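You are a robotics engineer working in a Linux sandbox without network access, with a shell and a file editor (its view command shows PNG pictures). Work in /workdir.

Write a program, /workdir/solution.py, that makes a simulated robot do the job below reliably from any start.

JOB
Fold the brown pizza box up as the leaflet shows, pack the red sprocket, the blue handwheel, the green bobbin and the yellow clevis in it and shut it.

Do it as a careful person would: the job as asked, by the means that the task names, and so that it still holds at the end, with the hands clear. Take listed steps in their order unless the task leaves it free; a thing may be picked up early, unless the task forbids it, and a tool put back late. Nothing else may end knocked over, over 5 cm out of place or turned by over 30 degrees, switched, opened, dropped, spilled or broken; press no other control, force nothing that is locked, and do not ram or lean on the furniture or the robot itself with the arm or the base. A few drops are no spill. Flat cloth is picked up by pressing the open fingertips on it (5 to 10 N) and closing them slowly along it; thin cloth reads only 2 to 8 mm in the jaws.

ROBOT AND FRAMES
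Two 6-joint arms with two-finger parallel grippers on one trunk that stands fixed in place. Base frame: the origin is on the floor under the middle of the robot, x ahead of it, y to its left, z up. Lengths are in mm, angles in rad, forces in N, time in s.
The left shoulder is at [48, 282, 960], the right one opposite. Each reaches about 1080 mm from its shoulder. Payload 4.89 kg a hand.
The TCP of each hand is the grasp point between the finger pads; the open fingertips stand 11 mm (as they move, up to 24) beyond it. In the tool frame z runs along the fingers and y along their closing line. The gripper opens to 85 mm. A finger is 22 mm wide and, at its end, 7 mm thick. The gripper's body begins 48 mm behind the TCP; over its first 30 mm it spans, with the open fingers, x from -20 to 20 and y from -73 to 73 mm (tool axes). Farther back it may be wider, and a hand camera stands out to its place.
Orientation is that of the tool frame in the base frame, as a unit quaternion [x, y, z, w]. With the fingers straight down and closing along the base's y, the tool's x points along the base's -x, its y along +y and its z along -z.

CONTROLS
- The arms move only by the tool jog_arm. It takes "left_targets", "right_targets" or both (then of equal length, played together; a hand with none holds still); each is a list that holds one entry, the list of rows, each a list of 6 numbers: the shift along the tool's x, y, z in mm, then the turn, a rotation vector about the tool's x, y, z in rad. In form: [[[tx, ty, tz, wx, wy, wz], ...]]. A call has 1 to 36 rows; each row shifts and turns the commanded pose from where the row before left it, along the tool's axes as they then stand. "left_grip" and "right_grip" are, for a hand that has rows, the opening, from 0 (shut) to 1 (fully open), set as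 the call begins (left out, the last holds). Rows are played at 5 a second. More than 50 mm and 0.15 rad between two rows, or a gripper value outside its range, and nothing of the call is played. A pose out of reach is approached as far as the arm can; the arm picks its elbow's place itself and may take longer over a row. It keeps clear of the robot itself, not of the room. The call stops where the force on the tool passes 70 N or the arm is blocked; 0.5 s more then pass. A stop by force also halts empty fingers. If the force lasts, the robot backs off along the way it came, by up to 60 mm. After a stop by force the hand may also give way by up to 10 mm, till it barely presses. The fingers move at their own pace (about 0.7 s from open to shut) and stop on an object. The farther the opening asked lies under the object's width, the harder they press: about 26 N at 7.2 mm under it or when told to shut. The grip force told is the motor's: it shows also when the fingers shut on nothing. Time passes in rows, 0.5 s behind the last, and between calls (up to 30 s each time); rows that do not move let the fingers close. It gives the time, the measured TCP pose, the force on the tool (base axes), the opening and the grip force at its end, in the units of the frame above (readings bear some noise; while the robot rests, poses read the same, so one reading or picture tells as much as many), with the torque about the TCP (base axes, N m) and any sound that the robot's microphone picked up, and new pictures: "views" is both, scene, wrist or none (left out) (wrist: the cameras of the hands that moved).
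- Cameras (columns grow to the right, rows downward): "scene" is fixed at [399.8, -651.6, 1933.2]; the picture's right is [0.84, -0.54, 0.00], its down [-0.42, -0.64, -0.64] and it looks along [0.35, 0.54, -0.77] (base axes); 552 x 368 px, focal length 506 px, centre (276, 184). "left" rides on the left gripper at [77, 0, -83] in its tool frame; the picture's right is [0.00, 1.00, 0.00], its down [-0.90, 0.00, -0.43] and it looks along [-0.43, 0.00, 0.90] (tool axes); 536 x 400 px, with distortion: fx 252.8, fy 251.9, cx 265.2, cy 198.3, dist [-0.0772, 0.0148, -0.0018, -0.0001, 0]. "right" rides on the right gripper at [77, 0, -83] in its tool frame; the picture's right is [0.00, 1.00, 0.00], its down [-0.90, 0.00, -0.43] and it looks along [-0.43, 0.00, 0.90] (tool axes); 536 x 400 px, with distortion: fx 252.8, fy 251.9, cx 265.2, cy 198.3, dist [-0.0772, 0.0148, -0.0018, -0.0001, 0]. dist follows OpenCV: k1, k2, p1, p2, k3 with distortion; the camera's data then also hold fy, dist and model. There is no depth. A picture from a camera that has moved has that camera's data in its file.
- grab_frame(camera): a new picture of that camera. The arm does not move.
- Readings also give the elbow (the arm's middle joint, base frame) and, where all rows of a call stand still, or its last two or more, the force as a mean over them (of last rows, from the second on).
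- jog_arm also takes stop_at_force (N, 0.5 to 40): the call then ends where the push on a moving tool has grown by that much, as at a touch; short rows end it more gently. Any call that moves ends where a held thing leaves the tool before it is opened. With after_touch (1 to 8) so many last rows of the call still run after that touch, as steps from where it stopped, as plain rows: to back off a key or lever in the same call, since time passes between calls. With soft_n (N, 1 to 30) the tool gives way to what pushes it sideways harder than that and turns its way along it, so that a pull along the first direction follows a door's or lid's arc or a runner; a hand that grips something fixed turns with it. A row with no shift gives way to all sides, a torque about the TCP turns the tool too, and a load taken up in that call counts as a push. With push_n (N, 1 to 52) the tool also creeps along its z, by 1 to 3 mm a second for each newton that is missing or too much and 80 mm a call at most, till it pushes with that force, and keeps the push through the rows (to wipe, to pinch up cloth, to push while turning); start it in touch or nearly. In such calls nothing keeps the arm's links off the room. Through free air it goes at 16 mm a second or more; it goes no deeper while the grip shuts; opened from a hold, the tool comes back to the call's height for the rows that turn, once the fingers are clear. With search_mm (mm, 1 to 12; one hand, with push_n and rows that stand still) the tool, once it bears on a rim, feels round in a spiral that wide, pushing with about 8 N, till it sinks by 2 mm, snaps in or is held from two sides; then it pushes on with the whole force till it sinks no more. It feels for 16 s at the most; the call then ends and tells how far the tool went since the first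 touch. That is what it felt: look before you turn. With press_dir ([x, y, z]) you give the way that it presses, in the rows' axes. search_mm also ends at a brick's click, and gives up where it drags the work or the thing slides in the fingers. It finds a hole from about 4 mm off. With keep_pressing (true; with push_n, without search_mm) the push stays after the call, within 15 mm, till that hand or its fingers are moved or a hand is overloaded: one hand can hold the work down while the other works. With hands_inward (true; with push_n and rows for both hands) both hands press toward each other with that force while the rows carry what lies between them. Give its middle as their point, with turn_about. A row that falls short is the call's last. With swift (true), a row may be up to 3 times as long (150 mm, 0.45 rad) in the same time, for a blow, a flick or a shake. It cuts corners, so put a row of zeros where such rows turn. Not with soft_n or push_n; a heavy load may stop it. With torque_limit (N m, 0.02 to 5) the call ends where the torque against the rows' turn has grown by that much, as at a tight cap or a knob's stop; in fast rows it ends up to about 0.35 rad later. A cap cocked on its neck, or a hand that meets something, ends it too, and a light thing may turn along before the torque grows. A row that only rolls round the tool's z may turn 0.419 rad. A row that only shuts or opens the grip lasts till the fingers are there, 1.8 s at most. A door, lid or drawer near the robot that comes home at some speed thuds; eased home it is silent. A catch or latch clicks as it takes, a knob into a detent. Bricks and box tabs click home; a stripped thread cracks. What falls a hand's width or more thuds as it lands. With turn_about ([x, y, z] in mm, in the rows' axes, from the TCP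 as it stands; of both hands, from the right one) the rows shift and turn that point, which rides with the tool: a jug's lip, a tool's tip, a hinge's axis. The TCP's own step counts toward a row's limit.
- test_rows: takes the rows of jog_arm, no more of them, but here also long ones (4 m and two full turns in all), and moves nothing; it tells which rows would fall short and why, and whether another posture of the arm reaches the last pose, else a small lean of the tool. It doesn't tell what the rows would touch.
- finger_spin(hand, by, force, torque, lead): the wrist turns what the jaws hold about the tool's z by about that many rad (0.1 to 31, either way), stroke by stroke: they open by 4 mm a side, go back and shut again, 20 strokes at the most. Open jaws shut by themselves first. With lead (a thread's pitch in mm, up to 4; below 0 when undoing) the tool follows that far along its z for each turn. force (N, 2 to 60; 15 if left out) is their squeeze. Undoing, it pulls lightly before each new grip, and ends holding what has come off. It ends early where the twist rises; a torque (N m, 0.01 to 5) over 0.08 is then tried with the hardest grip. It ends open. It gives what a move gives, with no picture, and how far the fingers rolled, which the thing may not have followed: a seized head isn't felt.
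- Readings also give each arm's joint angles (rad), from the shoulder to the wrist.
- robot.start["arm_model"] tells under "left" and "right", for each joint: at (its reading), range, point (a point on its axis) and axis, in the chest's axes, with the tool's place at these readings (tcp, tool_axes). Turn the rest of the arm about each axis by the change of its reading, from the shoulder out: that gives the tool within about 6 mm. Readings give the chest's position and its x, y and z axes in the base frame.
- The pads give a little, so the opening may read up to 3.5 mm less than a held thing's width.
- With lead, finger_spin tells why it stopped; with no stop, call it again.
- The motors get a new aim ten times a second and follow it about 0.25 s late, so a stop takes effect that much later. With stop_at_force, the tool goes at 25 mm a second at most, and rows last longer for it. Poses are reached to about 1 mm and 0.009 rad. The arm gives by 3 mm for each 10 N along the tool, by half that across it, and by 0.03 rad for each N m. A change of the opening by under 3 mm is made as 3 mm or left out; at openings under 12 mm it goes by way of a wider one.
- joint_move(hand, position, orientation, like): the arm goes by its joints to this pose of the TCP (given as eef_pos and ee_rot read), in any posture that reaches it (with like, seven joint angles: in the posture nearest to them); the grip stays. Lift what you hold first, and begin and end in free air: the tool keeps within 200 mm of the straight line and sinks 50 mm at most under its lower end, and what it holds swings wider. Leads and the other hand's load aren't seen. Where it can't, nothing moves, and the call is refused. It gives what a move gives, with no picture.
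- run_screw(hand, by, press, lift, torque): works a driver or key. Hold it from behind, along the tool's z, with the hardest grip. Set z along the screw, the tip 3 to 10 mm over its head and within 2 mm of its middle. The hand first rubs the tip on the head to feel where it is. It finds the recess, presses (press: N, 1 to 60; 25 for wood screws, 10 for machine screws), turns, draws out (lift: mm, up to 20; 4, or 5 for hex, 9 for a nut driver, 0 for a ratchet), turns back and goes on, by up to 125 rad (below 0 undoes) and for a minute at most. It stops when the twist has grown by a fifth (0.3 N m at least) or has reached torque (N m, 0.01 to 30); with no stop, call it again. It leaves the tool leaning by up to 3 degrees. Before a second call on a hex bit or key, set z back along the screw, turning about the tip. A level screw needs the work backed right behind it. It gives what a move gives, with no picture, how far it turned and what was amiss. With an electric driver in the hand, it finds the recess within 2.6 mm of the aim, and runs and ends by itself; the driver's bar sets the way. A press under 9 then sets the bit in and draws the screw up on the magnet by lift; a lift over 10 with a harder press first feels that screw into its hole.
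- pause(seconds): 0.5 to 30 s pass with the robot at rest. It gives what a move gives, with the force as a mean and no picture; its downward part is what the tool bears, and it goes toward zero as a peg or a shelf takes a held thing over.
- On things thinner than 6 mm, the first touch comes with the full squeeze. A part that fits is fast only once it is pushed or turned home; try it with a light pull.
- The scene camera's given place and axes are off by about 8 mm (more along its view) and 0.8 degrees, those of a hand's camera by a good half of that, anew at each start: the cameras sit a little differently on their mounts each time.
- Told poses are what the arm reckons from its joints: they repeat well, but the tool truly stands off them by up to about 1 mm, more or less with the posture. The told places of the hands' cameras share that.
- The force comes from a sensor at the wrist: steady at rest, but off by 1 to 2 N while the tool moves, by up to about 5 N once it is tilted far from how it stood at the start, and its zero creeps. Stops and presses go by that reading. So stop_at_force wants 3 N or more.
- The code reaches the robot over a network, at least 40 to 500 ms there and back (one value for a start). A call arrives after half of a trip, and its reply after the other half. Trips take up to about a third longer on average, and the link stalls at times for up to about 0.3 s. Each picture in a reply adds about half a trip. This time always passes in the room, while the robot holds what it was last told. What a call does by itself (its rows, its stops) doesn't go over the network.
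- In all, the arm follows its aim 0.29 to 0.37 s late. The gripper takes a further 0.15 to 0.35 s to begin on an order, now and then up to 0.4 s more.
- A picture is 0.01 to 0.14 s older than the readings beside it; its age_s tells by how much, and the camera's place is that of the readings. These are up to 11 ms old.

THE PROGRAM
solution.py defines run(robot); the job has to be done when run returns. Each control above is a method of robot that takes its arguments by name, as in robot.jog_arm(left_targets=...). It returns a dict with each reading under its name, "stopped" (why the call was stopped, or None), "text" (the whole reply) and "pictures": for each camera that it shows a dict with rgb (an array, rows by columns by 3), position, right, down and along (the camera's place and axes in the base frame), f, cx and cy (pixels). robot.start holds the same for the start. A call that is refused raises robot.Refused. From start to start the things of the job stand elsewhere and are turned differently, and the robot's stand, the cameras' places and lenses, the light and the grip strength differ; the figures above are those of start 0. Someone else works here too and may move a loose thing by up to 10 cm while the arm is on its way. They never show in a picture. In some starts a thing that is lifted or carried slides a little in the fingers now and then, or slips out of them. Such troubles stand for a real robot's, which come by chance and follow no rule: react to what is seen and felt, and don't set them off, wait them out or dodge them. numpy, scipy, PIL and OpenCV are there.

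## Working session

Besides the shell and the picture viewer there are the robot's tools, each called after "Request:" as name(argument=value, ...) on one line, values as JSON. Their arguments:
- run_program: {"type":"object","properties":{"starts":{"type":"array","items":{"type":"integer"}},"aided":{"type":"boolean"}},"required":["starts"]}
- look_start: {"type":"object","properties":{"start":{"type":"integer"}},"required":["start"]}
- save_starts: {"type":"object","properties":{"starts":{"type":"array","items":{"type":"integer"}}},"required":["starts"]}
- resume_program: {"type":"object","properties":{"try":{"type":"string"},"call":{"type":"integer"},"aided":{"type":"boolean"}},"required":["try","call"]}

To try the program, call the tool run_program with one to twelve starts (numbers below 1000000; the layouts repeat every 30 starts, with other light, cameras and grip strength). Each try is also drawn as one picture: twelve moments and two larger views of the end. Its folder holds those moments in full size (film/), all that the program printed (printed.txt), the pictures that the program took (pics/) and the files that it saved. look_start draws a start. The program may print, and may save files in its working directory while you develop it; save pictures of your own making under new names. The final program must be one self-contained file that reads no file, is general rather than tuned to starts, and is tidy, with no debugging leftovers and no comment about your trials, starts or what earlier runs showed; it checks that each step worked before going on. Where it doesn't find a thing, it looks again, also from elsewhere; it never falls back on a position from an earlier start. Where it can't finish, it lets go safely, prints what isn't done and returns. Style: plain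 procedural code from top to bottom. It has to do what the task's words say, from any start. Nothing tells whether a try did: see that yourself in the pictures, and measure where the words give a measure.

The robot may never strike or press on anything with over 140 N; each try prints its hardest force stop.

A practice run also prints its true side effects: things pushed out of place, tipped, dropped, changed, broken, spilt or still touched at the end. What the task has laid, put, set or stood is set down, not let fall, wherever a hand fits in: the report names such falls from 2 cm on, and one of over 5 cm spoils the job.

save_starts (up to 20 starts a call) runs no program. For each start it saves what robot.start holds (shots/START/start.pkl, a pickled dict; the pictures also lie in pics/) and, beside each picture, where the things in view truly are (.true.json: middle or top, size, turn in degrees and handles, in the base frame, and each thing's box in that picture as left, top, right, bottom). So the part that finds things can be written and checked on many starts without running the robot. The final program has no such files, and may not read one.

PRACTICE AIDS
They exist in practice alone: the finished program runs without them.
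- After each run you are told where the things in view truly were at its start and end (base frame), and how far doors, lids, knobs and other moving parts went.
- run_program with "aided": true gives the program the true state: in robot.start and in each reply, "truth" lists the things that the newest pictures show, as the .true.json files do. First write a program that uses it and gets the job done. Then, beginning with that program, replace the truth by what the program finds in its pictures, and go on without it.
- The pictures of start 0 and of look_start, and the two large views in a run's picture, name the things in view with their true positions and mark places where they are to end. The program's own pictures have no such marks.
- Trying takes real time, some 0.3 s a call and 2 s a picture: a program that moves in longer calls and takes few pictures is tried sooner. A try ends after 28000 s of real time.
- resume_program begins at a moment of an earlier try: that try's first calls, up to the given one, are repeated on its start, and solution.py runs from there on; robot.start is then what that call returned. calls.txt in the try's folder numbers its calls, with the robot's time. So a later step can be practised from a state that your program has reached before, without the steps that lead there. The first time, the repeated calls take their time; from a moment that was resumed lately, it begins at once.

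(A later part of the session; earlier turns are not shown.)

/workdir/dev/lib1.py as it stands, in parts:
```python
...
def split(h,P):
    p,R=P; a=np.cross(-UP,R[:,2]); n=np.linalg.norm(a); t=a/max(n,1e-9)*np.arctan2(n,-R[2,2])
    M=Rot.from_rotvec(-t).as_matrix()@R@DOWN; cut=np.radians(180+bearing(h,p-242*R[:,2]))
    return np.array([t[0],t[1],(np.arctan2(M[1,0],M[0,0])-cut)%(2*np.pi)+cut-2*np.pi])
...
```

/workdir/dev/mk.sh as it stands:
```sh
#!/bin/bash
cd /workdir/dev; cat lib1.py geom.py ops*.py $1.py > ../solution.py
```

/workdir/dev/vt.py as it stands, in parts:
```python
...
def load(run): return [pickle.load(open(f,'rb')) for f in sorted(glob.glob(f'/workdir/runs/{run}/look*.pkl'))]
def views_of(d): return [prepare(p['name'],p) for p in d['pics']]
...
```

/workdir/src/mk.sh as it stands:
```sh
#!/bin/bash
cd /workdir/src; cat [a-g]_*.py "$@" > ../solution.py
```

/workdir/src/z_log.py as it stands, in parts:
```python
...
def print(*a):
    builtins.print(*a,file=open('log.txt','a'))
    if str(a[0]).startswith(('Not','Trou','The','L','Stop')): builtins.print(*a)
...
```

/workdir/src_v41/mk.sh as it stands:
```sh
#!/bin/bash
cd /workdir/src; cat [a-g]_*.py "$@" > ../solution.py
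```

```bash
cd /workdir; for s in 618 681; do grep -v '^    parts' runs/051_start$s/log.txt | cut -c1-140; tail -12 runs/051_start$s/calls.txt | tr '\n' ';'; echo; done; echo == 462; grep -v '^    parts' runs/051_start462/log.txt | tail -12 | cut -c1-170; echo == 334; grep -A16 'folding the flap' runs/051_start334/log.txt | cut -c1-150; echo == 650; grep -A45 'packing the green' runs/051_start650/log.txt | cut -c1-110
```

```text
 0    5s  q0.98 [834.1 309.9 350.2]
 1   27s  q0.98 [825.  306.7 350.3]
Stopped: right hand out of reach, approached as far as the arm can.  Not done: finding the things, placing the blank, folding the tray, fold
The hands could not be drawn clear: left hand out of reach, approached as far as the arm can
18 35.4 s grab_frame;19 39.0 s jog_arm;20 39.2 s grab_frame;21 44.5 s jog_arm;22 47.1 s jog_arm;23 47.2 s grab_frame;24 51.4 s jog_arm;25 51.5 s grab_frame;26 54.5 s jog_arm;27 56.0 s jog_arm;28 57.4 s jog_arm;29 58.3 s jog_arm;
 0    5s  q0.98 [814.9 337.4 369.3]
 1   26s  q0.98 [813.2 339.6 369.3]
Stopped: right hand out of reach, approached as far as the arm can.  Not done: finding the things, placing the blank, folding the tray, fold
The hands could not be drawn clear: left hand out of reach, approached as far as the arm can
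18 34.4 s grab_frame;19 37.9 s jog_arm;20 38.0 s grab_frame;21 43.3 s jog_arm;22 45.9 s jog_arm;23 46.0 s grab_frame;24 50.1 s jog_arm;25 50.2 s grab_frame;26 52.9 s jog_arm;27 54.4 s jog_arm;28 56.0 s jog_arm;29 57.1 s jog_arm;
== 462
15  477s folding the right back ear q0.92 [752.6 170.   90.4] rbe 84
16  519s folding the left front ear q0.92 [752.8 170.6  90.4] lfe 84
17  555s folding the right front ea q0.95 [753.1 170.7  90.4] rfe 86
18  570s squaring the sides q0.98 [752.6 170.5  90.3] ls 83 rs 83
19  620s raising the front wall q0.92 [751.6 169.2  89.8] front 51
20  659s bending the inner wall q0.98 [752.1 169.1  89.7] inner 44
21  754s locking the front wall q0.98 [753.3 170.9  90.5] front 90 top 47 inner 66 ls 90 rs 91
22  798s raising the back wall q0.97 [753.1 171.2  90.5] back 35 lid -1
23  847s folding the left wing q0.98 [753.7 171.4  90.2] lw 69
Trouble while folding the right wing: right hand out of reach, approached as far as the arm can
Stopped: right hand out of reach, approached as far as the arm can.  Not done: folding the lid, packing the parts, shutting the box.
The hands could not be drawn clear: right hand out of reach, approached as far as the arm can
== 334
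24  856s folding the flap q0.99 [807.7 169.1  88.9] flap 69
    parts r 0.89 [ 769 -125]
Trouble while packing the red sprocket: stopped in row 16 (right hand): the held thing left the tool; the commanded pose is now the measured one
26  889s packing the red sprocket q0.98 [807.7 169.1  88.9]
    parts r 0.88 [823 130] b 0.69 [ 879 -162] g 0.83 [ 979 -114]
    parts r 0.70 [822 126]
    parts r 0.70 [822 126]
Trouble while setting the red sprocket down: right hand out of reach, approached as far as the arm can
29  930s setting the red sprocket d q0.99 [808.1 169.2  88.7]
    parts r 0.79 [846 170]
    parts r 0.80 [847 170]
32  967s setting the red sprocket d q0.99 [808.3 169.3  88.9]
    parts b 0.89 [ 878 -165]
34 1003s packing the blue handwheel q0.98 [808.2 169.2  88.9]
    parts r 0.92 [855 197] b 0.81 [794 204] g 0.81 [ 980 -115]
    parts g 0.91 [ 978 -116]
36 1038s packing the green bobbin q0.98 [808.1 169.4  88.9]
== 650
27  866s packing the green bobbin q0.97 [753.9 173.9  90. ]
    parts r 0.84 [796 207] b 0.77 [739 208] g 0.92 [793 143]
    parts y 0.82 [ 940 -279]
    parts 
    parts r 0.83 [795 206] b 0.78 [738 210] g 0.89 [793 139] y 0.54 [ 933 -276]
    parts y 0.60 [ 944 -282]
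    parts y 0.50 [ 945 -283]
Trouble while packing the yellow clevis: stopped in row 9 (right hand): the held thing left the tool; the comm
32  921s packing the yellow clevis q0.98 [753.8 173.9  89.9]
    parts r 0.85 [795 207] b 0.78 [739 208] g 0.93 [793 143]
    parts 
    parts r 0.83 [795 206] b 0.78 [739 205] g 0.90 [793 146] y 0.74 [ 942 -212]
    parts y 0.74 [ 939 -205]
    parts y 0.55 [ 943 -207]
    parts y 0.56 [ 942 -207]
    parts y 0.63 [ 941 -206]
Trouble while packing the yellow clevis: the yellow clevis is not where it was seen
38  970s packing the yellow clevis q0.98 [753.9 173.9  89.9]
    parts r 0.84 [796 207] b 0.79 [739 208] g 0.92 [792 138]
    parts 
    parts r 0.84 [795 207] b 0.77 [740 204] g 0.89 [793 138] y 0.75 [ 941 -212]
    parts y 0.74 [ 939 -205]
    parts y 0.58 [ 942 -207]
    parts 
    parts r 0.83 [795 207] b 0.78 [738 210] g 0.90 [793 139] y 0.75 [ 942 -212]
    parts y 0.73 [ 939 -205]
Trouble while packing the yellow clevis: the yellow clevis is not where it was seen
44 1038s packing the yellow clevis q0.98 [754.  173.9  89.9]
    parts r 0.83 [796 207] b 0.77 [739 204] g 0.92 [793 143]
    parts y 0.56 [ 943 -207]
    parts y 0.52 [ 943 -208]
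    parts y 0.64 [ 940 -206]
    parts 
    parts r 0.83 [795 206] b 0.78 [738 210] g 0.90 [793 139] y 0.75 [ 942 -212]
    parts y 0.74 [ 939 -205]
Trouble while packing the yellow clevis: the yellow clevis is not where it was seen
50 1088s packing the yellow clevis q0.97 [753.8 173.8  89.9]
    parts r 0.84 [795 207] b 0.78 [739 208] g 0.92 [793 143]
    parts y 0.56 [ 943 -207]
52 1122s packing the yellow clevis q0.98 [753.8 173.9  89.9]
    parts r 0.83 [796 207] b 0.78 [739 209] g 0.93 [793 143] y 0.91 [728 133]
53 1167s lowering the lid q0.97 [759.6 176.4  89.4] back 90 lid 64 lw 87 rbe 90 rw 85
54 1195s tucking the flap in q0.97 [765.9 175.8  89.8] lid 82 flap 97
55 1219s pressing the lid home q0.98 [764.9 175.6  89.8] lid 90 flap 92
The box is folded, packed and shut.
```

```bash
cd /workdir && cat > /tmp/v4.py <<'E'
import pickle,cv2,numpy as np,sys
def pic(run,k,i=-1): return pickle.load(open(f'runs/{run}/look{k:02d}.pkl','rb'))['pics'][i]['rgb'][:,:,::-1]
a=[pic('051_start650',28),pic('051_start650',35),pic('051_start650',36)]
b=[pic('051_start462',22,0),pic('051_start462',23,0),pic('051_start462',23,1)]
cv2.imwrite('/tmp/a.png',np.vstack([np.hstack(a),np.hstack(b)]))
E
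python3 /tmp/v4.py; tail -22 runs/051_start462/calls.txt | tr '\n' ';'; echo; grep -v '^    parts' runs/051_start462/log.txt | sed -n '3,15p' | cut -c1-110
```

```text
289 805.8 s jog_arm;290 814.7 s jog_arm;291 816.6 s jog_arm;292 818.8 s jog_arm;293 821.0 s jog_arm;294 825.7 s jog_arm;295 832.5 s pause;296 835.2 s jog_arm;297 837.3 s jog_arm;298 839.0 s jog_arm;299 844.0 s jog_arm;300 847.0 s jog_arm;301 847.5 s grab_frame;302 848.0 s grab_frame;303 851.2 s jog_arm;304 853.1 s jog_arm;305 854.8 s jog_arm;306 863.7 s jog_arm;307 865.5 s jog_arm;308 866.6 s jog_arm;309 868.1 s jog_arm;310 869.3 s jog_arm;
 2   71s  q0.98 [796.9 249.7 -28.1]
 3   94s sliding the box q0.98 [762.3 184.8 -28.2]
 4  115s sliding the box q0.98 [753.8 173.1 -28.3]
 5  168s turning the blank q0.88 [742.2 180.8   5.7] flap 20 ls -6 lw 30 rw -17
 6  192s sliding the box q0.91 [749.6 171.5   8.2]
 7  232s turning the blank q0.88 [741.1 169.1  90.4] lid -9 lw 10 rs -2
 8  242s turning the blank q0.90 [740.4 169.4  90.4]
 9  262s sliding the box q0.90 [749.3 169.1  90.6]
10  299s lifting the left side q0.89 [750.1 167.5  90.7] ls 22
11  334s folding the left side q0.91 [750.8 167.4  90.7] ls 82
12  371s lifting the right side q0.91 [751.9 169.9  90.4] rs 26
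13  406s folding the right side q0.92 [752.1 170.4  90.5] rs 82
14  442s folding the left back ear q0.92 [752.5 170.7  90.5] lbe 84
```

View /tmp/a.png

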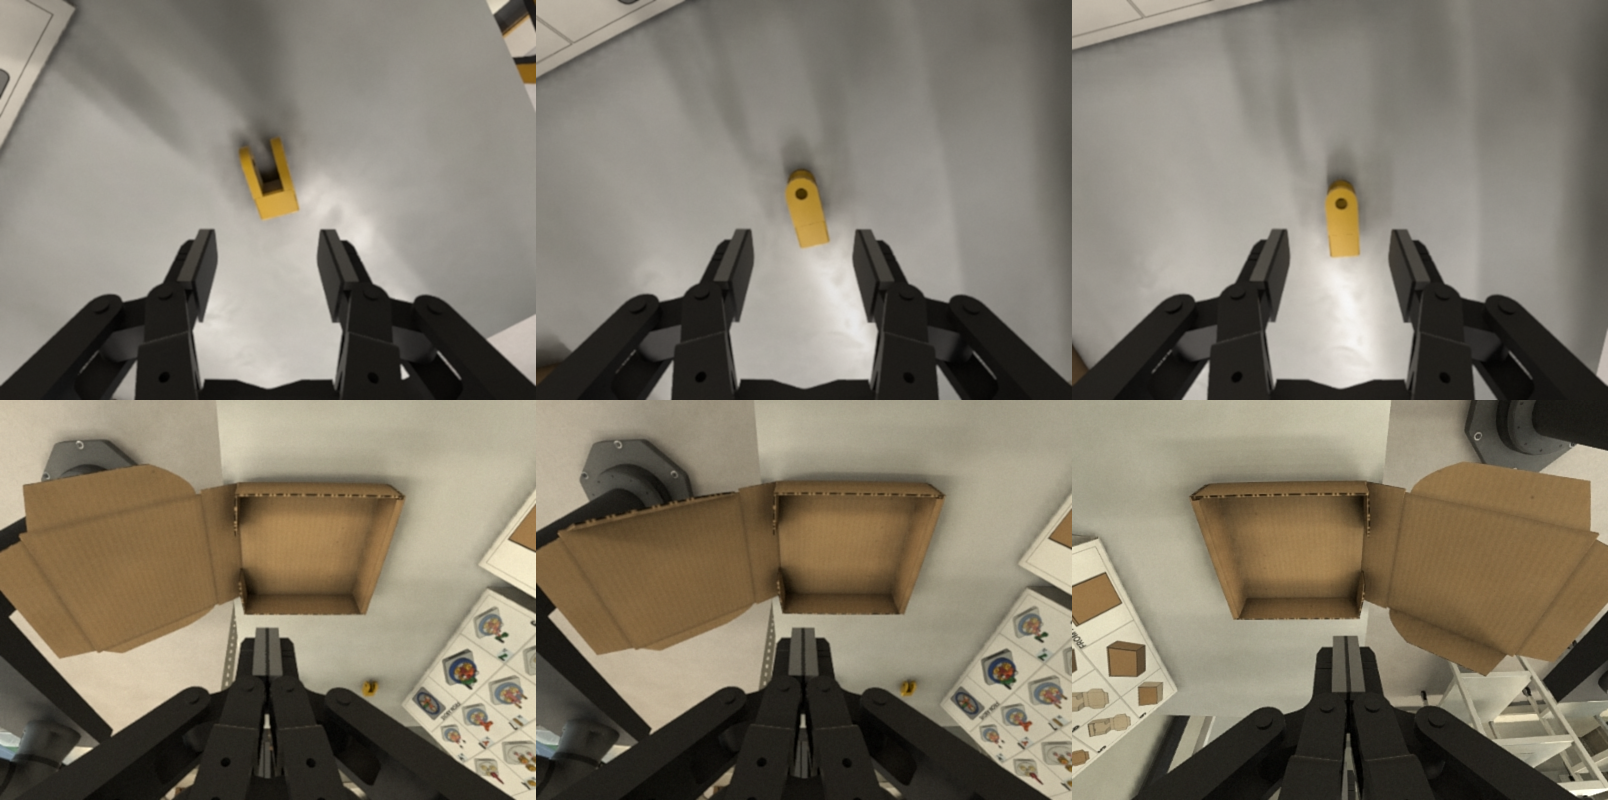

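```bash
cd /workdir && cat > /tmp/v4.py <<'E'
import sys; sys.path.insert(0,'dev')
from vt import *
def L(run,k): return pickle.load(open(f'runs/{run}/look{k:02d}.pkl','rb'))
def pic(run,k,i=-1): return L(run,k)['pics'][i]['rgb'][:,:,::-1]
cv2.imwrite('/tmp/a.png',np.hstack([pic('051_start462',4,0),pic('051_start462',5,0),pic('051_start462',5,1)]))
for k,(x,y) in ((28,(268,180)),(35,(272,208)),(36,(271,220))):
    v=views_of(L('051_start650',k))[-1]; h,s,val=cv2.split(cv2.cvtColor(v['rgb'],cv2.COLOR_RGB2HSV))
    m=np.zeros_like(s,bool); m[y-50:y+50,x-35:x+35]=1; m&=s>.35
    print(k,'hue',np.percentile(h[m],[5,25,50,75,95]),'sat',np.percentile(s[m],[5,25,50,75,95])*100)
E
python3 /tmp/v4.py; awk '$2>114 && $2<170' runs/051_start462/calls.txt | tr '\n' ';'; cat src/fake.py | head -82 | cut -c1-190
```

```text
28 hue [35.6 40.5 41.9 42.4 43.3] sat [42.2 59.8 64.7 73.7 82.6]
35 hue [40.5 41.3 41.8 42.5 43.1] sat [44.5 56.8 63.1 68.8 79. ]
36 hue [40.5 41.3 41.9 42.6 43.3] sat [43.4 56.7 63.  69.2 79.8]
48 115.0 s jog_arm;49 115.3 s grab_frame;50 115.8 s grab_frame;51 120.8 s jog_arm;52 122.8 s jog_arm;53 124.5 s jog_arm;54 126.7 s jog_arm;55 128.6 s jog_arm;56 132.5 s jog_arm;57 136.1 s jog_arm;58 139.6 s jog_arm;59 143.1 s jog_arm;60 146.6 s jog_arm;61 150.1 s jog_arm;62 153.7 s jog_arm;63 155.2 s jog_arm;64 156.7 s jog_arm;65 161.9 s jog_arm;66 166.9 s jog_arm;67 168.6 s jog_arm;68 168.9 s grab_frame;69 169.4 s grab_frame;"""Offline check of ../solution.py on the saved layouts: python fake.py [-v] start ..."""
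import sys, inspect, json, glob, os, numpy as np
sys.path.insert(0,'/workdir/dev')
import importlib.util
sp=importlib.util.spec_from_file_location('old','/workdir/dev/fake.py'); old=importlib.util.module_from_spec(sp); sp.loader.exec_module(old)
from scipy.spatial.transform import Rotation as Rot
EDGES=json.load(open('/workdir/src/edges.json'))
class Fake(old.Fake):
    def __init__(s,n,edge=None):
        s.T={}
        for f in glob.glob(f'/workdir/shots/{n}/pics/*.true.json'):
            d=json.load(open(f))
            for t in (d if isinstance(d,list) else d.get('things',d)):
                if 'now' not in t: s.T[t['name']]=t
        old.Fake.__init__(s,edge or EDGES[str(n)],0)
    def reply(s,stopped=None):
        r=old.Fake.reply(s,stopped); r['truth']=list(s.T.values()); r['heard']='click'
        for h in s.arm:
            if s.w[h]==0: r[h+'_grip_width']=getattr(s,'held',0)
        return r
    def jog_arm(s,**k):
        st=[f.function for f in inspect.stack(0)]; S=s.g['S']; fn=[f for f in st if f not in ('jog_arm','move','travel','<lambda>','attempt','lift','touch','press','set_grip','hold_down','pi
        s.held=2.9*('pinch' in st)+([f.frame.f_locals['width']-2 for f in inspect.stack(0) if f.function=='pick']+[40*('pack' in st)])[0]; what=[f.frame.f_locals['what'] for f in inspect.sta
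        L=s.log.setdefault((what[0] if what else '',fn),{'gap':999,'left':[9,0,0,0,999],'right':[9,0,0,0,999]})
        rows={h:k[h+'_targets'][0] for h in s.arm if h+'_targets' in k}
        for h in rows:
            if h+'_grip' in k: s.w[h]=85*k[h+'_grip']
        for i in range(len(next(iter(rows.values())))):
            s.n+=1; hit=False
            for h,r in rows.items():
                v=np.array(r[i]); p,R=s.pose[h]; assert np.linalg.norm(v[:3])<=50 and np.linalg.norm(v[3:])<=.15
                q=p+R@v[:3]; Q=R@Rot.from_rotvec(v[3:]).as_matrix()
                if 'stop_at_force' in k:
                    t=q+s.g['tip_length'](s.w[h])*Q[:,2]; floor=740 if (fn in ('feel_table','buckle_side','swing') and 'press' not in st) else 743 if (p+24*R[:,2])[2]<790 else 792
                    if fn!='pick' and q[2]<p[2]-.5 and t[2]<floor+.01: q[2]+=floor-t[2]; hit=True
                    if fn=='buckle_side' and t[2]<742 and 'touch' not in st and abs(s.g['in_box'](t)[0])<151: hit=True
                    if fn=='feel_table' and t[2]<738 and t[0]+11>s.edge: q[0]=s.edge-11; hit=True
                s.pose[h]=(q,Q); a=s.arm[h]; a.ik(q,Q); m=np.minimum(a.q-a.rng[:,0],a.rng[:,1]-a.q); m=np.r_[m,abs(np.sin(a.q[4]))]
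                if m.min()<L[h][0]: L[h][:2]=m.min(),m.argmin()+1
                L[h][2]=max(L[h][2],a.err); L[h][3]=max(L[h][3],a.jump)
            A,B=[s.arm[h].spheres(*s.pose[h],s.w[h]) for h in s.arm]
            G=np.linalg.norm(A[:,None,:3]-B[None,:,:3],axis=2)-A[:,None,3]-B[None,:,3]
            if G.min()<L['gap']:
                ia,ib=np.unravel_index(G.argmin(),G.shape); L['gap']=G.min()
                L['where']=([f.lineno for f in inspect.stack(0) if f.function==fn][0],*[tuple(int(v) for v in np.r_[(C[:3]-s.pose[h][0])@s.pose[h][1],C[3]]) for h,C in (('left',A[ia]),('righ
            for h,C in (('left',A),('right',B)):
                if h in rows:
                    if fn in ('search','park','calibrate','withdraw','pack','pick') or 'travel' in st:
                        H=C; X=s.g['in_box'](C[:,:3])
                        for nm,(Q,t) in list(s.g['folded'](S['fold']).items())[1:]:
                            Y=(X-t)@Q; poly=np.array(s.g['PANELS'][nm][3]); lo,hi=poly.min(0),poly.max(0)
                            d=(np.linalg.norm(np.c_[np.maximum(0,np.maximum(lo-Y[:,:2],Y[:,:2]-hi)),Y[:,2]-1.5],axis=1)-H[:,3]-1.5).min()
                            if d<3: L.setdefault('box',{}); key=h[0]+':'+nm; L['box'][key]=min(L['box'].get(key,99),round(d))
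                    C=C[C[:,3]>6]; dx=np.maximum(0,s.edge-C[:,0]); dz=C[:,2]-740
                    leaf=(s.edge+440+0.3*np.clip(dz,0,300)-C[:,0])*.95+np.maximum(0,dz-300)+np.maximum(0,-250-C[:,1])
                    L[h][4]=min(L[h][4],(np.minimum(np.where(dz>0,np.hypot(dx,dz),dx),leaf)-C[:,3]).min())
            if hit: return s.reply('as much as was asked')
        return s.reply()
def check(n,every,edge=None):
    g={'print':lambda *a,**k:(print(*a) if str(a[0]).startswith(('Not','Trou')) else None)}; exec(open('/workdir/solution.py').read(),g); f=Fake(n,edge); f.g=g; S=g['S']; b=f.T['brown pizza 
    def after(name,fn):
        o=g[name]
        def w(*a):
            r=o(*a); fn(*a); return r
        g[name]=w
    after('drag',lambda goal:b.update(centre=[*goal,741])); after('swing',lambda:b.update(yaw=90))
    o=g['plan_grasp']; g['plan_grasp']=lambda n:(every and print(n,np.round(o(n))),o(n))[1]
    after('pack',lambda n:f.T[n].update(centre=g['world']([*g['PARTS'][n].spot,13])))
    def see_box(v,exp):
        g['set_box'](*b['centre'][:2],b['yaw']); S['fold'].update({k:x for k,x in exp.items() if k in S['fold']}); return True
    def see_parts(v,names=g['PARTS']):
        for k in names: S['parts'][k]=np.array([*f.T[k]['centre'][:2],f.T[k]['yaw']*(k[0]=='y')])
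        return set(names)
    g.update(take_view=lambda h:None,see_box=see_box,see_parts=see_parts,fit_outline=lambda v,st,sp:(st,1))
    os.chdir('/tmp'); g['run'](f); print('== start',n,'edge',f.edge,'box',np.round(b['centre'][:2]),'rows',f.n)
    for t,L in f.log.items():
        bad=L['gap']<20 or any(L[h][0]<.15 or L[h][2]>1 or L[h][3]>.5 or L[h][4]<12 for h in f.arm) or 'box' in L
        if bad or every: print('  ',*t,'gap %d'%L['gap'],L.get('where',''),*['%s j%d %.2f err %.0f jump %.2f room %d;'%(h[0],L[h][1],L[h][0],L[h][2],L[h][3],L[h][4]) for h in f.arm if L[h][0
if __name__=='__main__':
    a=sys.argv[1:]
    for x in a:
        if x!='-v': check(int(x.split(':')[0]),'-v' in a,float(x.split(':')[1]) if ':' in x else None)
```

View /tmp/a.png

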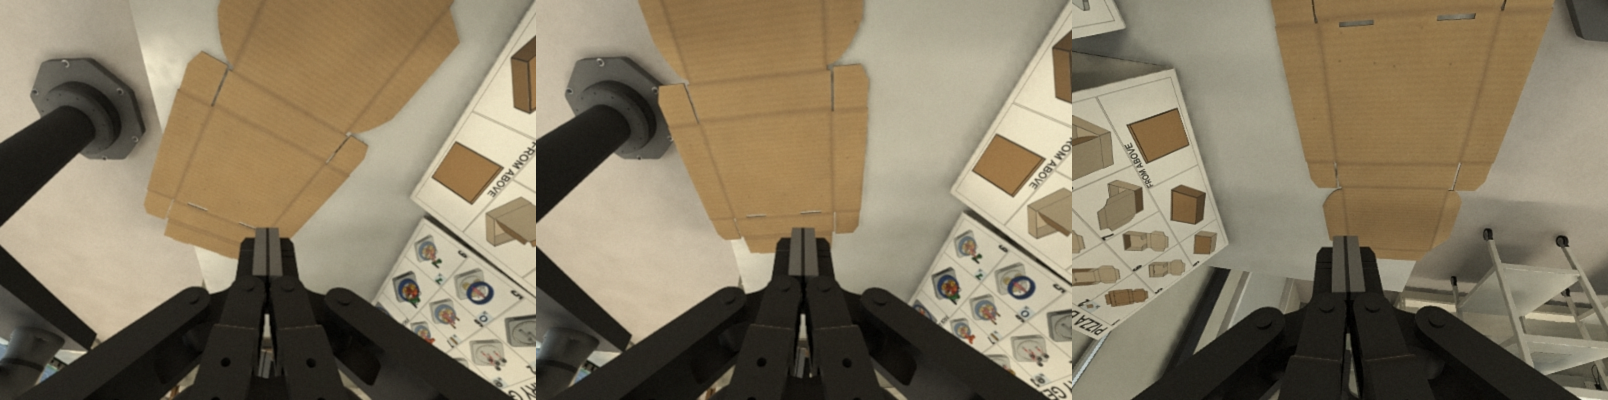

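```bash
cd /workdir/src && ./mk.sh && nproc && (seq 0 29 | timeout 560 xargs -P 8 -I{} sh -c 'python3 fake.py {} > /tmp/fake_{}.txt 2>&1'); for i in $(seq 0 29); do grep -E 'err [1-9]|j[0-9] (0\.0|0\.1[0-4]|-)|Trou|Error|jump (0\.[5-9]|[1-9])' /tmp/fake_$i.txt | cut -c1-200 | sed "s/^/$i:/; s/gap.*)) //"; done | head -40; cd ..; python3 dev/res.py 051_start462 4 "trace('swing',cams=('scene',)); swing()"
```

```text
2
18:    withdraw gap 143  l j3 0.39 err 0 jump 0.15 room 230; r j3 -0.71 err 0 jump 0.11 room 75; 
18:    calibrate gap 174  l j3 0.88 err 0 jump 0.12 room 230; r j3 -0.71 err 222 jump 0.79 room 132; 
18:   sliding the box park gap 132  r j3 -1.64 err 0 jump 0.15 room 92; 
18:   sliding the box withdraw gap 97  l j3 0.88 err 0 jump 0.16 room 77; r j3 -1.64 err 0 jump 0.19 room 92; 
18:   turning the blank swing gap 97  l j3 0.39 err 0 jump 0.07 room 17; r j3 -1.16 err 0 jump 0.13 room 33; 
18:   turning the blank withdraw gap 97  l j3 0.41 err 0 jump 0.17 room 139; r j3 -1.24 err 0 jump 0.17 room 72; 
18:   lifting the left side buckle_side gap 76  l j7 0.97 err 0 jump 0.09 room 35; r j3 -1.34 err 0 jump 0.13 room 28; 
18:   lifting the left side withdraw gap 97  l j7 0.97 err 0 jump 0.09 room 94; r j3 -1.34 err 0 jump 0.12 room 68; 
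18:   folding the left side fold_side gap 67  l j7 0.94 err 0 jump 0.09 room 41; r j3 -1.27 err 0 jump 0.13 room 28; 
18:   folding the left side withdraw gap 80  l j7 0.97 err 0 jump 0.09 room 158; r j3 -1.27 err 0 jump 0.14 room 68; 
18:   lifting the right side buckle_side gap 77  l j7 0.91 err 0 jump 0.08 room 30; r j3 -1.31 err 0 jump 0.08 room 36; 
18:   lifting the right side withdraw gap 97  l j7 0.91 err 0 jump 0.09 room 70; r j3 -1.28 err 0 jump 0.08 room 94; 
18:   folding the right side fold_side gap 67  l j7 0.91 err 0 jump 0.09 room 30; r j3 -1.34 err 0 jump 0.08 room 40; 
18:   folding the right side withdraw gap 81  l j7 0.91 err 0 jump 0.09 room 70; r j3 -1.24 err 0 jump 0.12 room 143; 
18:   folding the left back ear fold_ear gap 41  l j3 0.72 err 0 jump 0.15 room 43; r j3 -1.27 err 0 jump 0.13 room 28; 
18:   folding the left back ear withdraw gap 76  l j3 0.81 err 0 jump 0.12 room 140; r j3 -1.27 err 0 jump 0.08 room 68; 
18:   folding the right back ear fold_ear gap 42  l j7 0.91 err 0 jump 0.09 room 30; r j3 -1.65 err 0 jump 0.14 room 43; 
18:   folding the right back ear withdraw gap 77  l j7 0.91 err 0 jump 0.09 room 70; r j3 -1.47 err 0 jump 0.12 room 140; 
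18:   folding the left front ear fold_ear gap 44  l j7 0.97 err 0 jump 0.14 room 43; r j3 -1.50 err 0 jump 0.18 room 23; 
18:   folding the left front ear withdraw gap 67  l j3 0.77 err 0 jump 0.14 room 140; r j3 -1.50 err 0 jump 0.08 room 62; 
18:   folding the right front ear fold_ear gap 25  l j3 0.74 err 0 jump 0.19 room 43; r j3 -1.50 err 0 jump 0.18 room 23; 
18:   folding the right front ear withdraw l j3 0.50 err 0 jump 0.20 room 140; r j3 -1.50 err 0 jump 0.08 room 62; 
18:   squaring the sides square_sides gap 79  l j7 0.97 err 0 jump 0.08 room 63; r j3 -1.32 err 0 jump 0.06 room 63; 
18:   squaring the sides withdraw gap 97  l j7 0.97 err 0 jump 0.13 room 105; r j3 -1.26 err 0 jump 0.12 room 105; 
18:   raising the front wall raise_front gap 97  l j7 0.60 err 0 jump 0.10 room 22; r j3 -1.69 err 0 jump 0.15 room 26; 
18:   raising the front wall withdraw gap 97  l j7 0.63 err 0 jump 0.10 room 149; r j3 -1.47 err 0 jump 0.08 room 65; 
18:   bending the inner wall curl_front l j3 0.95 err 0 jump 0.22 room 53; r j3 -1.46 err 0 jump 0.13 room 24; 
18:   bending the inner wall withdraw gap 48  l j7 0.97 err 0 jump 0.12 room 171; r j3 -1.46 err 0 jump 0.08 room 64; 
18:   locking the front wall lock_front l j3 0.77 err 0 jump 0.18 room 46; r j3 -1.46 err 0 jump 0.13 room 24; 
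18:   locking the front wall withdraw l j7 0.97 err 0 jump 0.09 room 85; r j3 -1.24 err 0 jump 0.11 room 86; {'l:inner': -7}
18:   raising the back wall raise_back gap 89  l j3 0.50 err 0 jump 0.14 room 36; r j3 -1.24 err 0 jump 0.12 room 30; 
18:   raising the back wall withdraw gap 97  l j3 0.56 err 0 jump 0.13 room 102; r j3 -1.24 err 0 jump 0.08 room 70; 
18:   folding the left wing fold_wing gap 93  l j3 0.20 err 0 jump 0.19 room 117; r j3 -1.24 err 0 jump 0.13 room 30; 
18:   folding the left wing withdraw gap 96  l j3 0.86 err 0 jump 0.13 room 228; r j3 -1.07 err 0 jump 0.09 room 70; 
18:   folding the right wing fold_wing gap 71  l j7 0.91 err 0 jump 0.09 room 30; r j3 -2.41 err 0 jump 0.20 room 117; 
18:   folding the right wing withdraw gap 96  l j7 0.91 err 0 jump 0.09 room 70; r j3 -1.65 err 0 jump 0.14 room 142; 
18:   folding the flap fold_flap gap 86  l j7 0.91 err 0 jump 0.09 room 30; r j3 -2.21 err 0 jump 0.22 room 107; 
18:   folding the flap withdraw gap 91  l j7 0.91 err 0 jump 0.09 room 70; r j3 -1.66 err 0 jump 0.13 room 151; 
18:   packing the red sprocket pick gap 342  r j3 -1.88 err 0 jump 0.13 room 33; 
18:   packing the red sprocket pack gap 238  r j3 -1.88 err 0 jump 0.15 room 49; 
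4  115s sliding the box q0.98 [753.8 173.1 -28.3]
call ['49', '50']
```

```bash
cd /workdir; for i in $(seq 0 29); do [ -s /tmp/fake_$i.txt ] || echo -n "[$i empty] "; grep -E 'err [1-9]|Trou|Error' /tmp/fake_$i.txt | head -2 | cut -c1-130 | sed "s/^/$i:/"; done; grep -c 'trace(' solution.py; tail -6 solution.py | cut -c1-120
```

```text
18:    calibrate gap 174  l j3 0.88 err 0 jump 0.12 room 230; r j3 -0.71 err 222 jump 0.79 room 132; 
21:    calibrate gap 162  l j7 0.97 err 0 jump 0.12 room 261; r j3 -0.33 err 224 jump 0.46 room 230; 
[24 empty] [25 empty] [26 empty] [27 empty] [28 empty] [29 empty] 2
def run(robot):
    restore(robot,634,[753.8, 173.1, -28.3],{'front': -0.1, 'top': -0.1, 'inner': -0.1, 'back': 0.1, 'lid': -0.0, 'flap'
    S['parts']={n:np.array(v) for n,v in {}.items()}
    try:
        trace('swing',cams=('scene',)); swing()
    except Trouble as t: print('Not done',t)
```

Request:
resume_program(try="051_start462", call=50, aided=true)

```text
start 462: the program ran to its end; ended at 165 s after 27 calls; force stops 0; side effects: order box is still touched; order box lid is still touched; picture: runs/052_start462/film.png
truly, at the start (base frame, mm): brown pizza box middle [796.0, 249.0, 741.0], turned -28.0 degrees; red sprocket middle [941.0, -323.0, 750.0], turned -3.0 degrees; brown pizza box inside top [797.0, 251.0, 743.0], turned -28.0 degrees; blue handwheel middle [822.0, -314.0, 751.0], turned 138.0 degrees; green bobbin middle [753.0, -211.0, 752.0], turned 141.0 degrees; yellow clevis middle [957.0, -217.0, 750.0], turned 93.0 degrees; brown pizza box left front ear middle [636.0, 196.0, 741.0], turned to -0.0 degrees (shut 90.0, open 0.0); brown pizza box left side middle [694.0, 304.0, 741.0], turned to 0.0 degrees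 (shut 90.0, open 0.0); brown pizza box front wall middle [739.0, 142.0, 741.0], turned to -0.0 degrees (shut 90.0, open 0.0); brown pizza box wall top middle [726.0, 118.0, 741.0], turned to -0.0 degrees (shut 90.0, open 0.0); brown pizza box inner wall middle [713.0, 94.0, 741.0], turned to 0.0 degrees (shut 90.0, open 0.0); brown pizza box left back ear middle [751.0, 411.0, 741.0], turned to 0.0 degrees (shut 90.0, open 0.0); brown pizza box right front ear middle [841.0, 87.0, 741.0], turned to -0.0 degrees (shut 90.0, open 0.0); brown pizza box back wall middle [853.0, 356.0, 741.0], turned to -0.0 degrees (shut 90.0, open 0.0); brown pizza box right side middle [899.0, 195.0, 741.0], turned to 0.0 degrees (shut 90.0, open 0.0); brown pizza box right back ear middle [955.0, 301.0, 741.0], turned to 0.0 degrees (shut 90.0, open 0.0)
truly, at the end (base frame, mm): brown pizza box middle [736.0, 179.0, 753.0], turned 40.0 degrees; red sprocket middle [941.0, -323.0, 750.0], turned -3.0 degrees; brown pizza box inside top [735.0, 180.0, 754.0], turned 40.0 degrees; blue handwheel middle [822.0, -314.0, 751.0], turned 138.0 degrees; green bobbin middle [753.0, -211.0, 752.0], turned 141.0 degrees; yellow clevis middle [957.0, -217.0, 750.0], turned 93.0 degrees; brown pizza box left lid wing middle [503.0, 294.0, 720.0], turned to -1.5 degrees (shut 90.0, open 0.0); brown pizza box lid middle [585.0, 360.0, 734.0], turned to -1.5 degrees (shut 90.0, open 0.0); brown pizza box front wall middle [815.0, 86.0, 753.0], turned to 0.5 degrees (shut 90.0, open 0.0); brown pizza box right side middle [824.0, 253.0, 767.0], turned to 0.0 degrees (shut 90.0, open 0.0); brown pizza box left side middle [648.0, 104.0, 741.0], turned to 7.0 degrees (shut 90.0, open 0.0); brown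 pizza box lid flap middle [515.0, 446.0, 718.0], turned to 0.2 degrees (shut 90.0, open 0.0); brown pizza box wall top middle [833.0, 65.0, 753.0], turned to -0.0 degrees (shut 90.0, open 0.0); brown pizza box back wall middle [658.0, 271.0, 750.0], turned to -6.7 degrees (shut 90.0, open 0.0); brown pizza box left back ear middle [570.0, 196.0, 741.0], turned to 0.0 degrees (shut 90.0, open 0.0); brown pizza box right front ear middle [903.0, 160.0, 767.0], turned to 0.0 degrees (shut 90.0, open 0.0)
truly, parts that move: brown pizza box left front ear turns from 90 (shut) to 0 (open) degrees: -0 at the start, -0 to -0 on the way, 0 at the end; brown pizza box left side turns from 90 (shut) to 0 (open) degrees: 0 at the start, 0 to 7.1 on the way, 7 at the end; brown pizza box front wall turns from 90 (shut) to 0 (open) degrees: -0 at the start, -0 to 0.5 on the way, 0.5 at the end; brown pizza box wall top turns from 90 (shut) to 0 (open) degrees: -0 at the start, -0 to -0 on the way, -0 at the end; brown pizza box inner wall turns from 90 (shut) to 0 (open) degrees: 0 at the start, 0 to 0 on the way, -0 at the end; brown pizza box left back ear turns from 90 (shut) to 0 (open) degrees: 0 at the start, 0 to 0 on the way, 0 at the end; brown pizza box right front ear turns from 90 (shut) to 0 (open) degrees: -0 at the start, -0 to -0 on the way, 0 at the end; brown pizza box back wall turns from 90 (shut) to 0 (open) degrees: -0 at the start, -6.8 to -0 on the way, -6.7 at the end
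L741 l [153 255  26] F[ 0 -1  1] w0 r [0 0 5] F[-1  0  2] w0  {'lw': 0, 'rs': 0, 'front': 0, 'ls': 0, 'back': 0, 'lbe': 0, 'top': 0, 'lid': 0, 'rfe': 0, 'box': [-1, 0, 1, -28]} 
L741 l [153 255  26] F[ 1 -1  1] w0 r [0 0 5] F[-1 -2  8] w0  {} 
L744 l [153 255   2] F[ 0 -1  1] w0 r [0 0 5] F[-1 -2  8] w0  {} 
L745 l [153 255   2] F[-2 -2 10] w0 r [0 0 5] F[-1 -1  7] w0  {} 
L749 l [ 79 276   3] F[ 4 -3  8] w0 r [0 1 5] F[-2 -1  7] w0  {'flap': 0, 'box': [-3, 2, 1, -22]} 
L749 l [ 20 286   3] F[ 5 -1  8] w0 r [0 0 5] F[-2 -2  8] w0  {'lfe': 0, 'box': [-5, 3, 1, -16]} 
L749 l [-38 286   3] F[ 6  1 10] w0 r [0 0 5] F[-2 -2  8] w0  {'box': [-7, 3, 1, -9]} 
L749 l [-97 270   3] F[5 1 8] w0 r [0 0 5] F[-2 -2  8] w0  {'rw': 0, 'box': [-10, 2, 1, -4]} 
L749 l [-150  245    3] F[5 2 9] w0 r [0 0 5] F[-2 -2  8] w0  {'box': [-13, 2, 1, 1]} 
L749 l [-197  210    3] F[ 5  4 10] w0 r [0 0 5] F[-2 -3  8] w0  {'box': [-15, 0, 1, 5]} 
L749 l [-236  165    3] F[3 5 9] w0 r [0 0 5] F[-1 -2  8] w0  {'rbe': 0, 'box': [-15, 0, 2, 11]} 
L749 l [-246  149    3] F[ 2  5 10] w0 r [0 1 5] F[-1 -1  8] w0  {'box': [-16, -1, 2, 13]} 
L752 l [-297   10  -18] F[ 1 -3  5] w0 r [ 0  1 17] F[-1  0  7] w0  {'rw': -2, 'lid': -2, 'rs': 7, 'back': -7, 'box': [-18, -3, 13, 40]}
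```

```bash
cd /workdir; wc -l src/*.py; cat src/mk.sh
```

```text
  282 src/a_core.py
   53 src/b_model.py
  339 src/c_vision.py
  288 src/d_steps.py
  186 src/e_pack.py
   75 src/f_shut.py
   82 src/fake.py
  134 src/g_main.py
   31 src/y_dev.py
   43 src/z_log.py
   36 src/z_truth.py
 1549 total
#!/bin/bash
cd /workdir/src; cat [a-g]_*.py "$@" > ../solution.py
```

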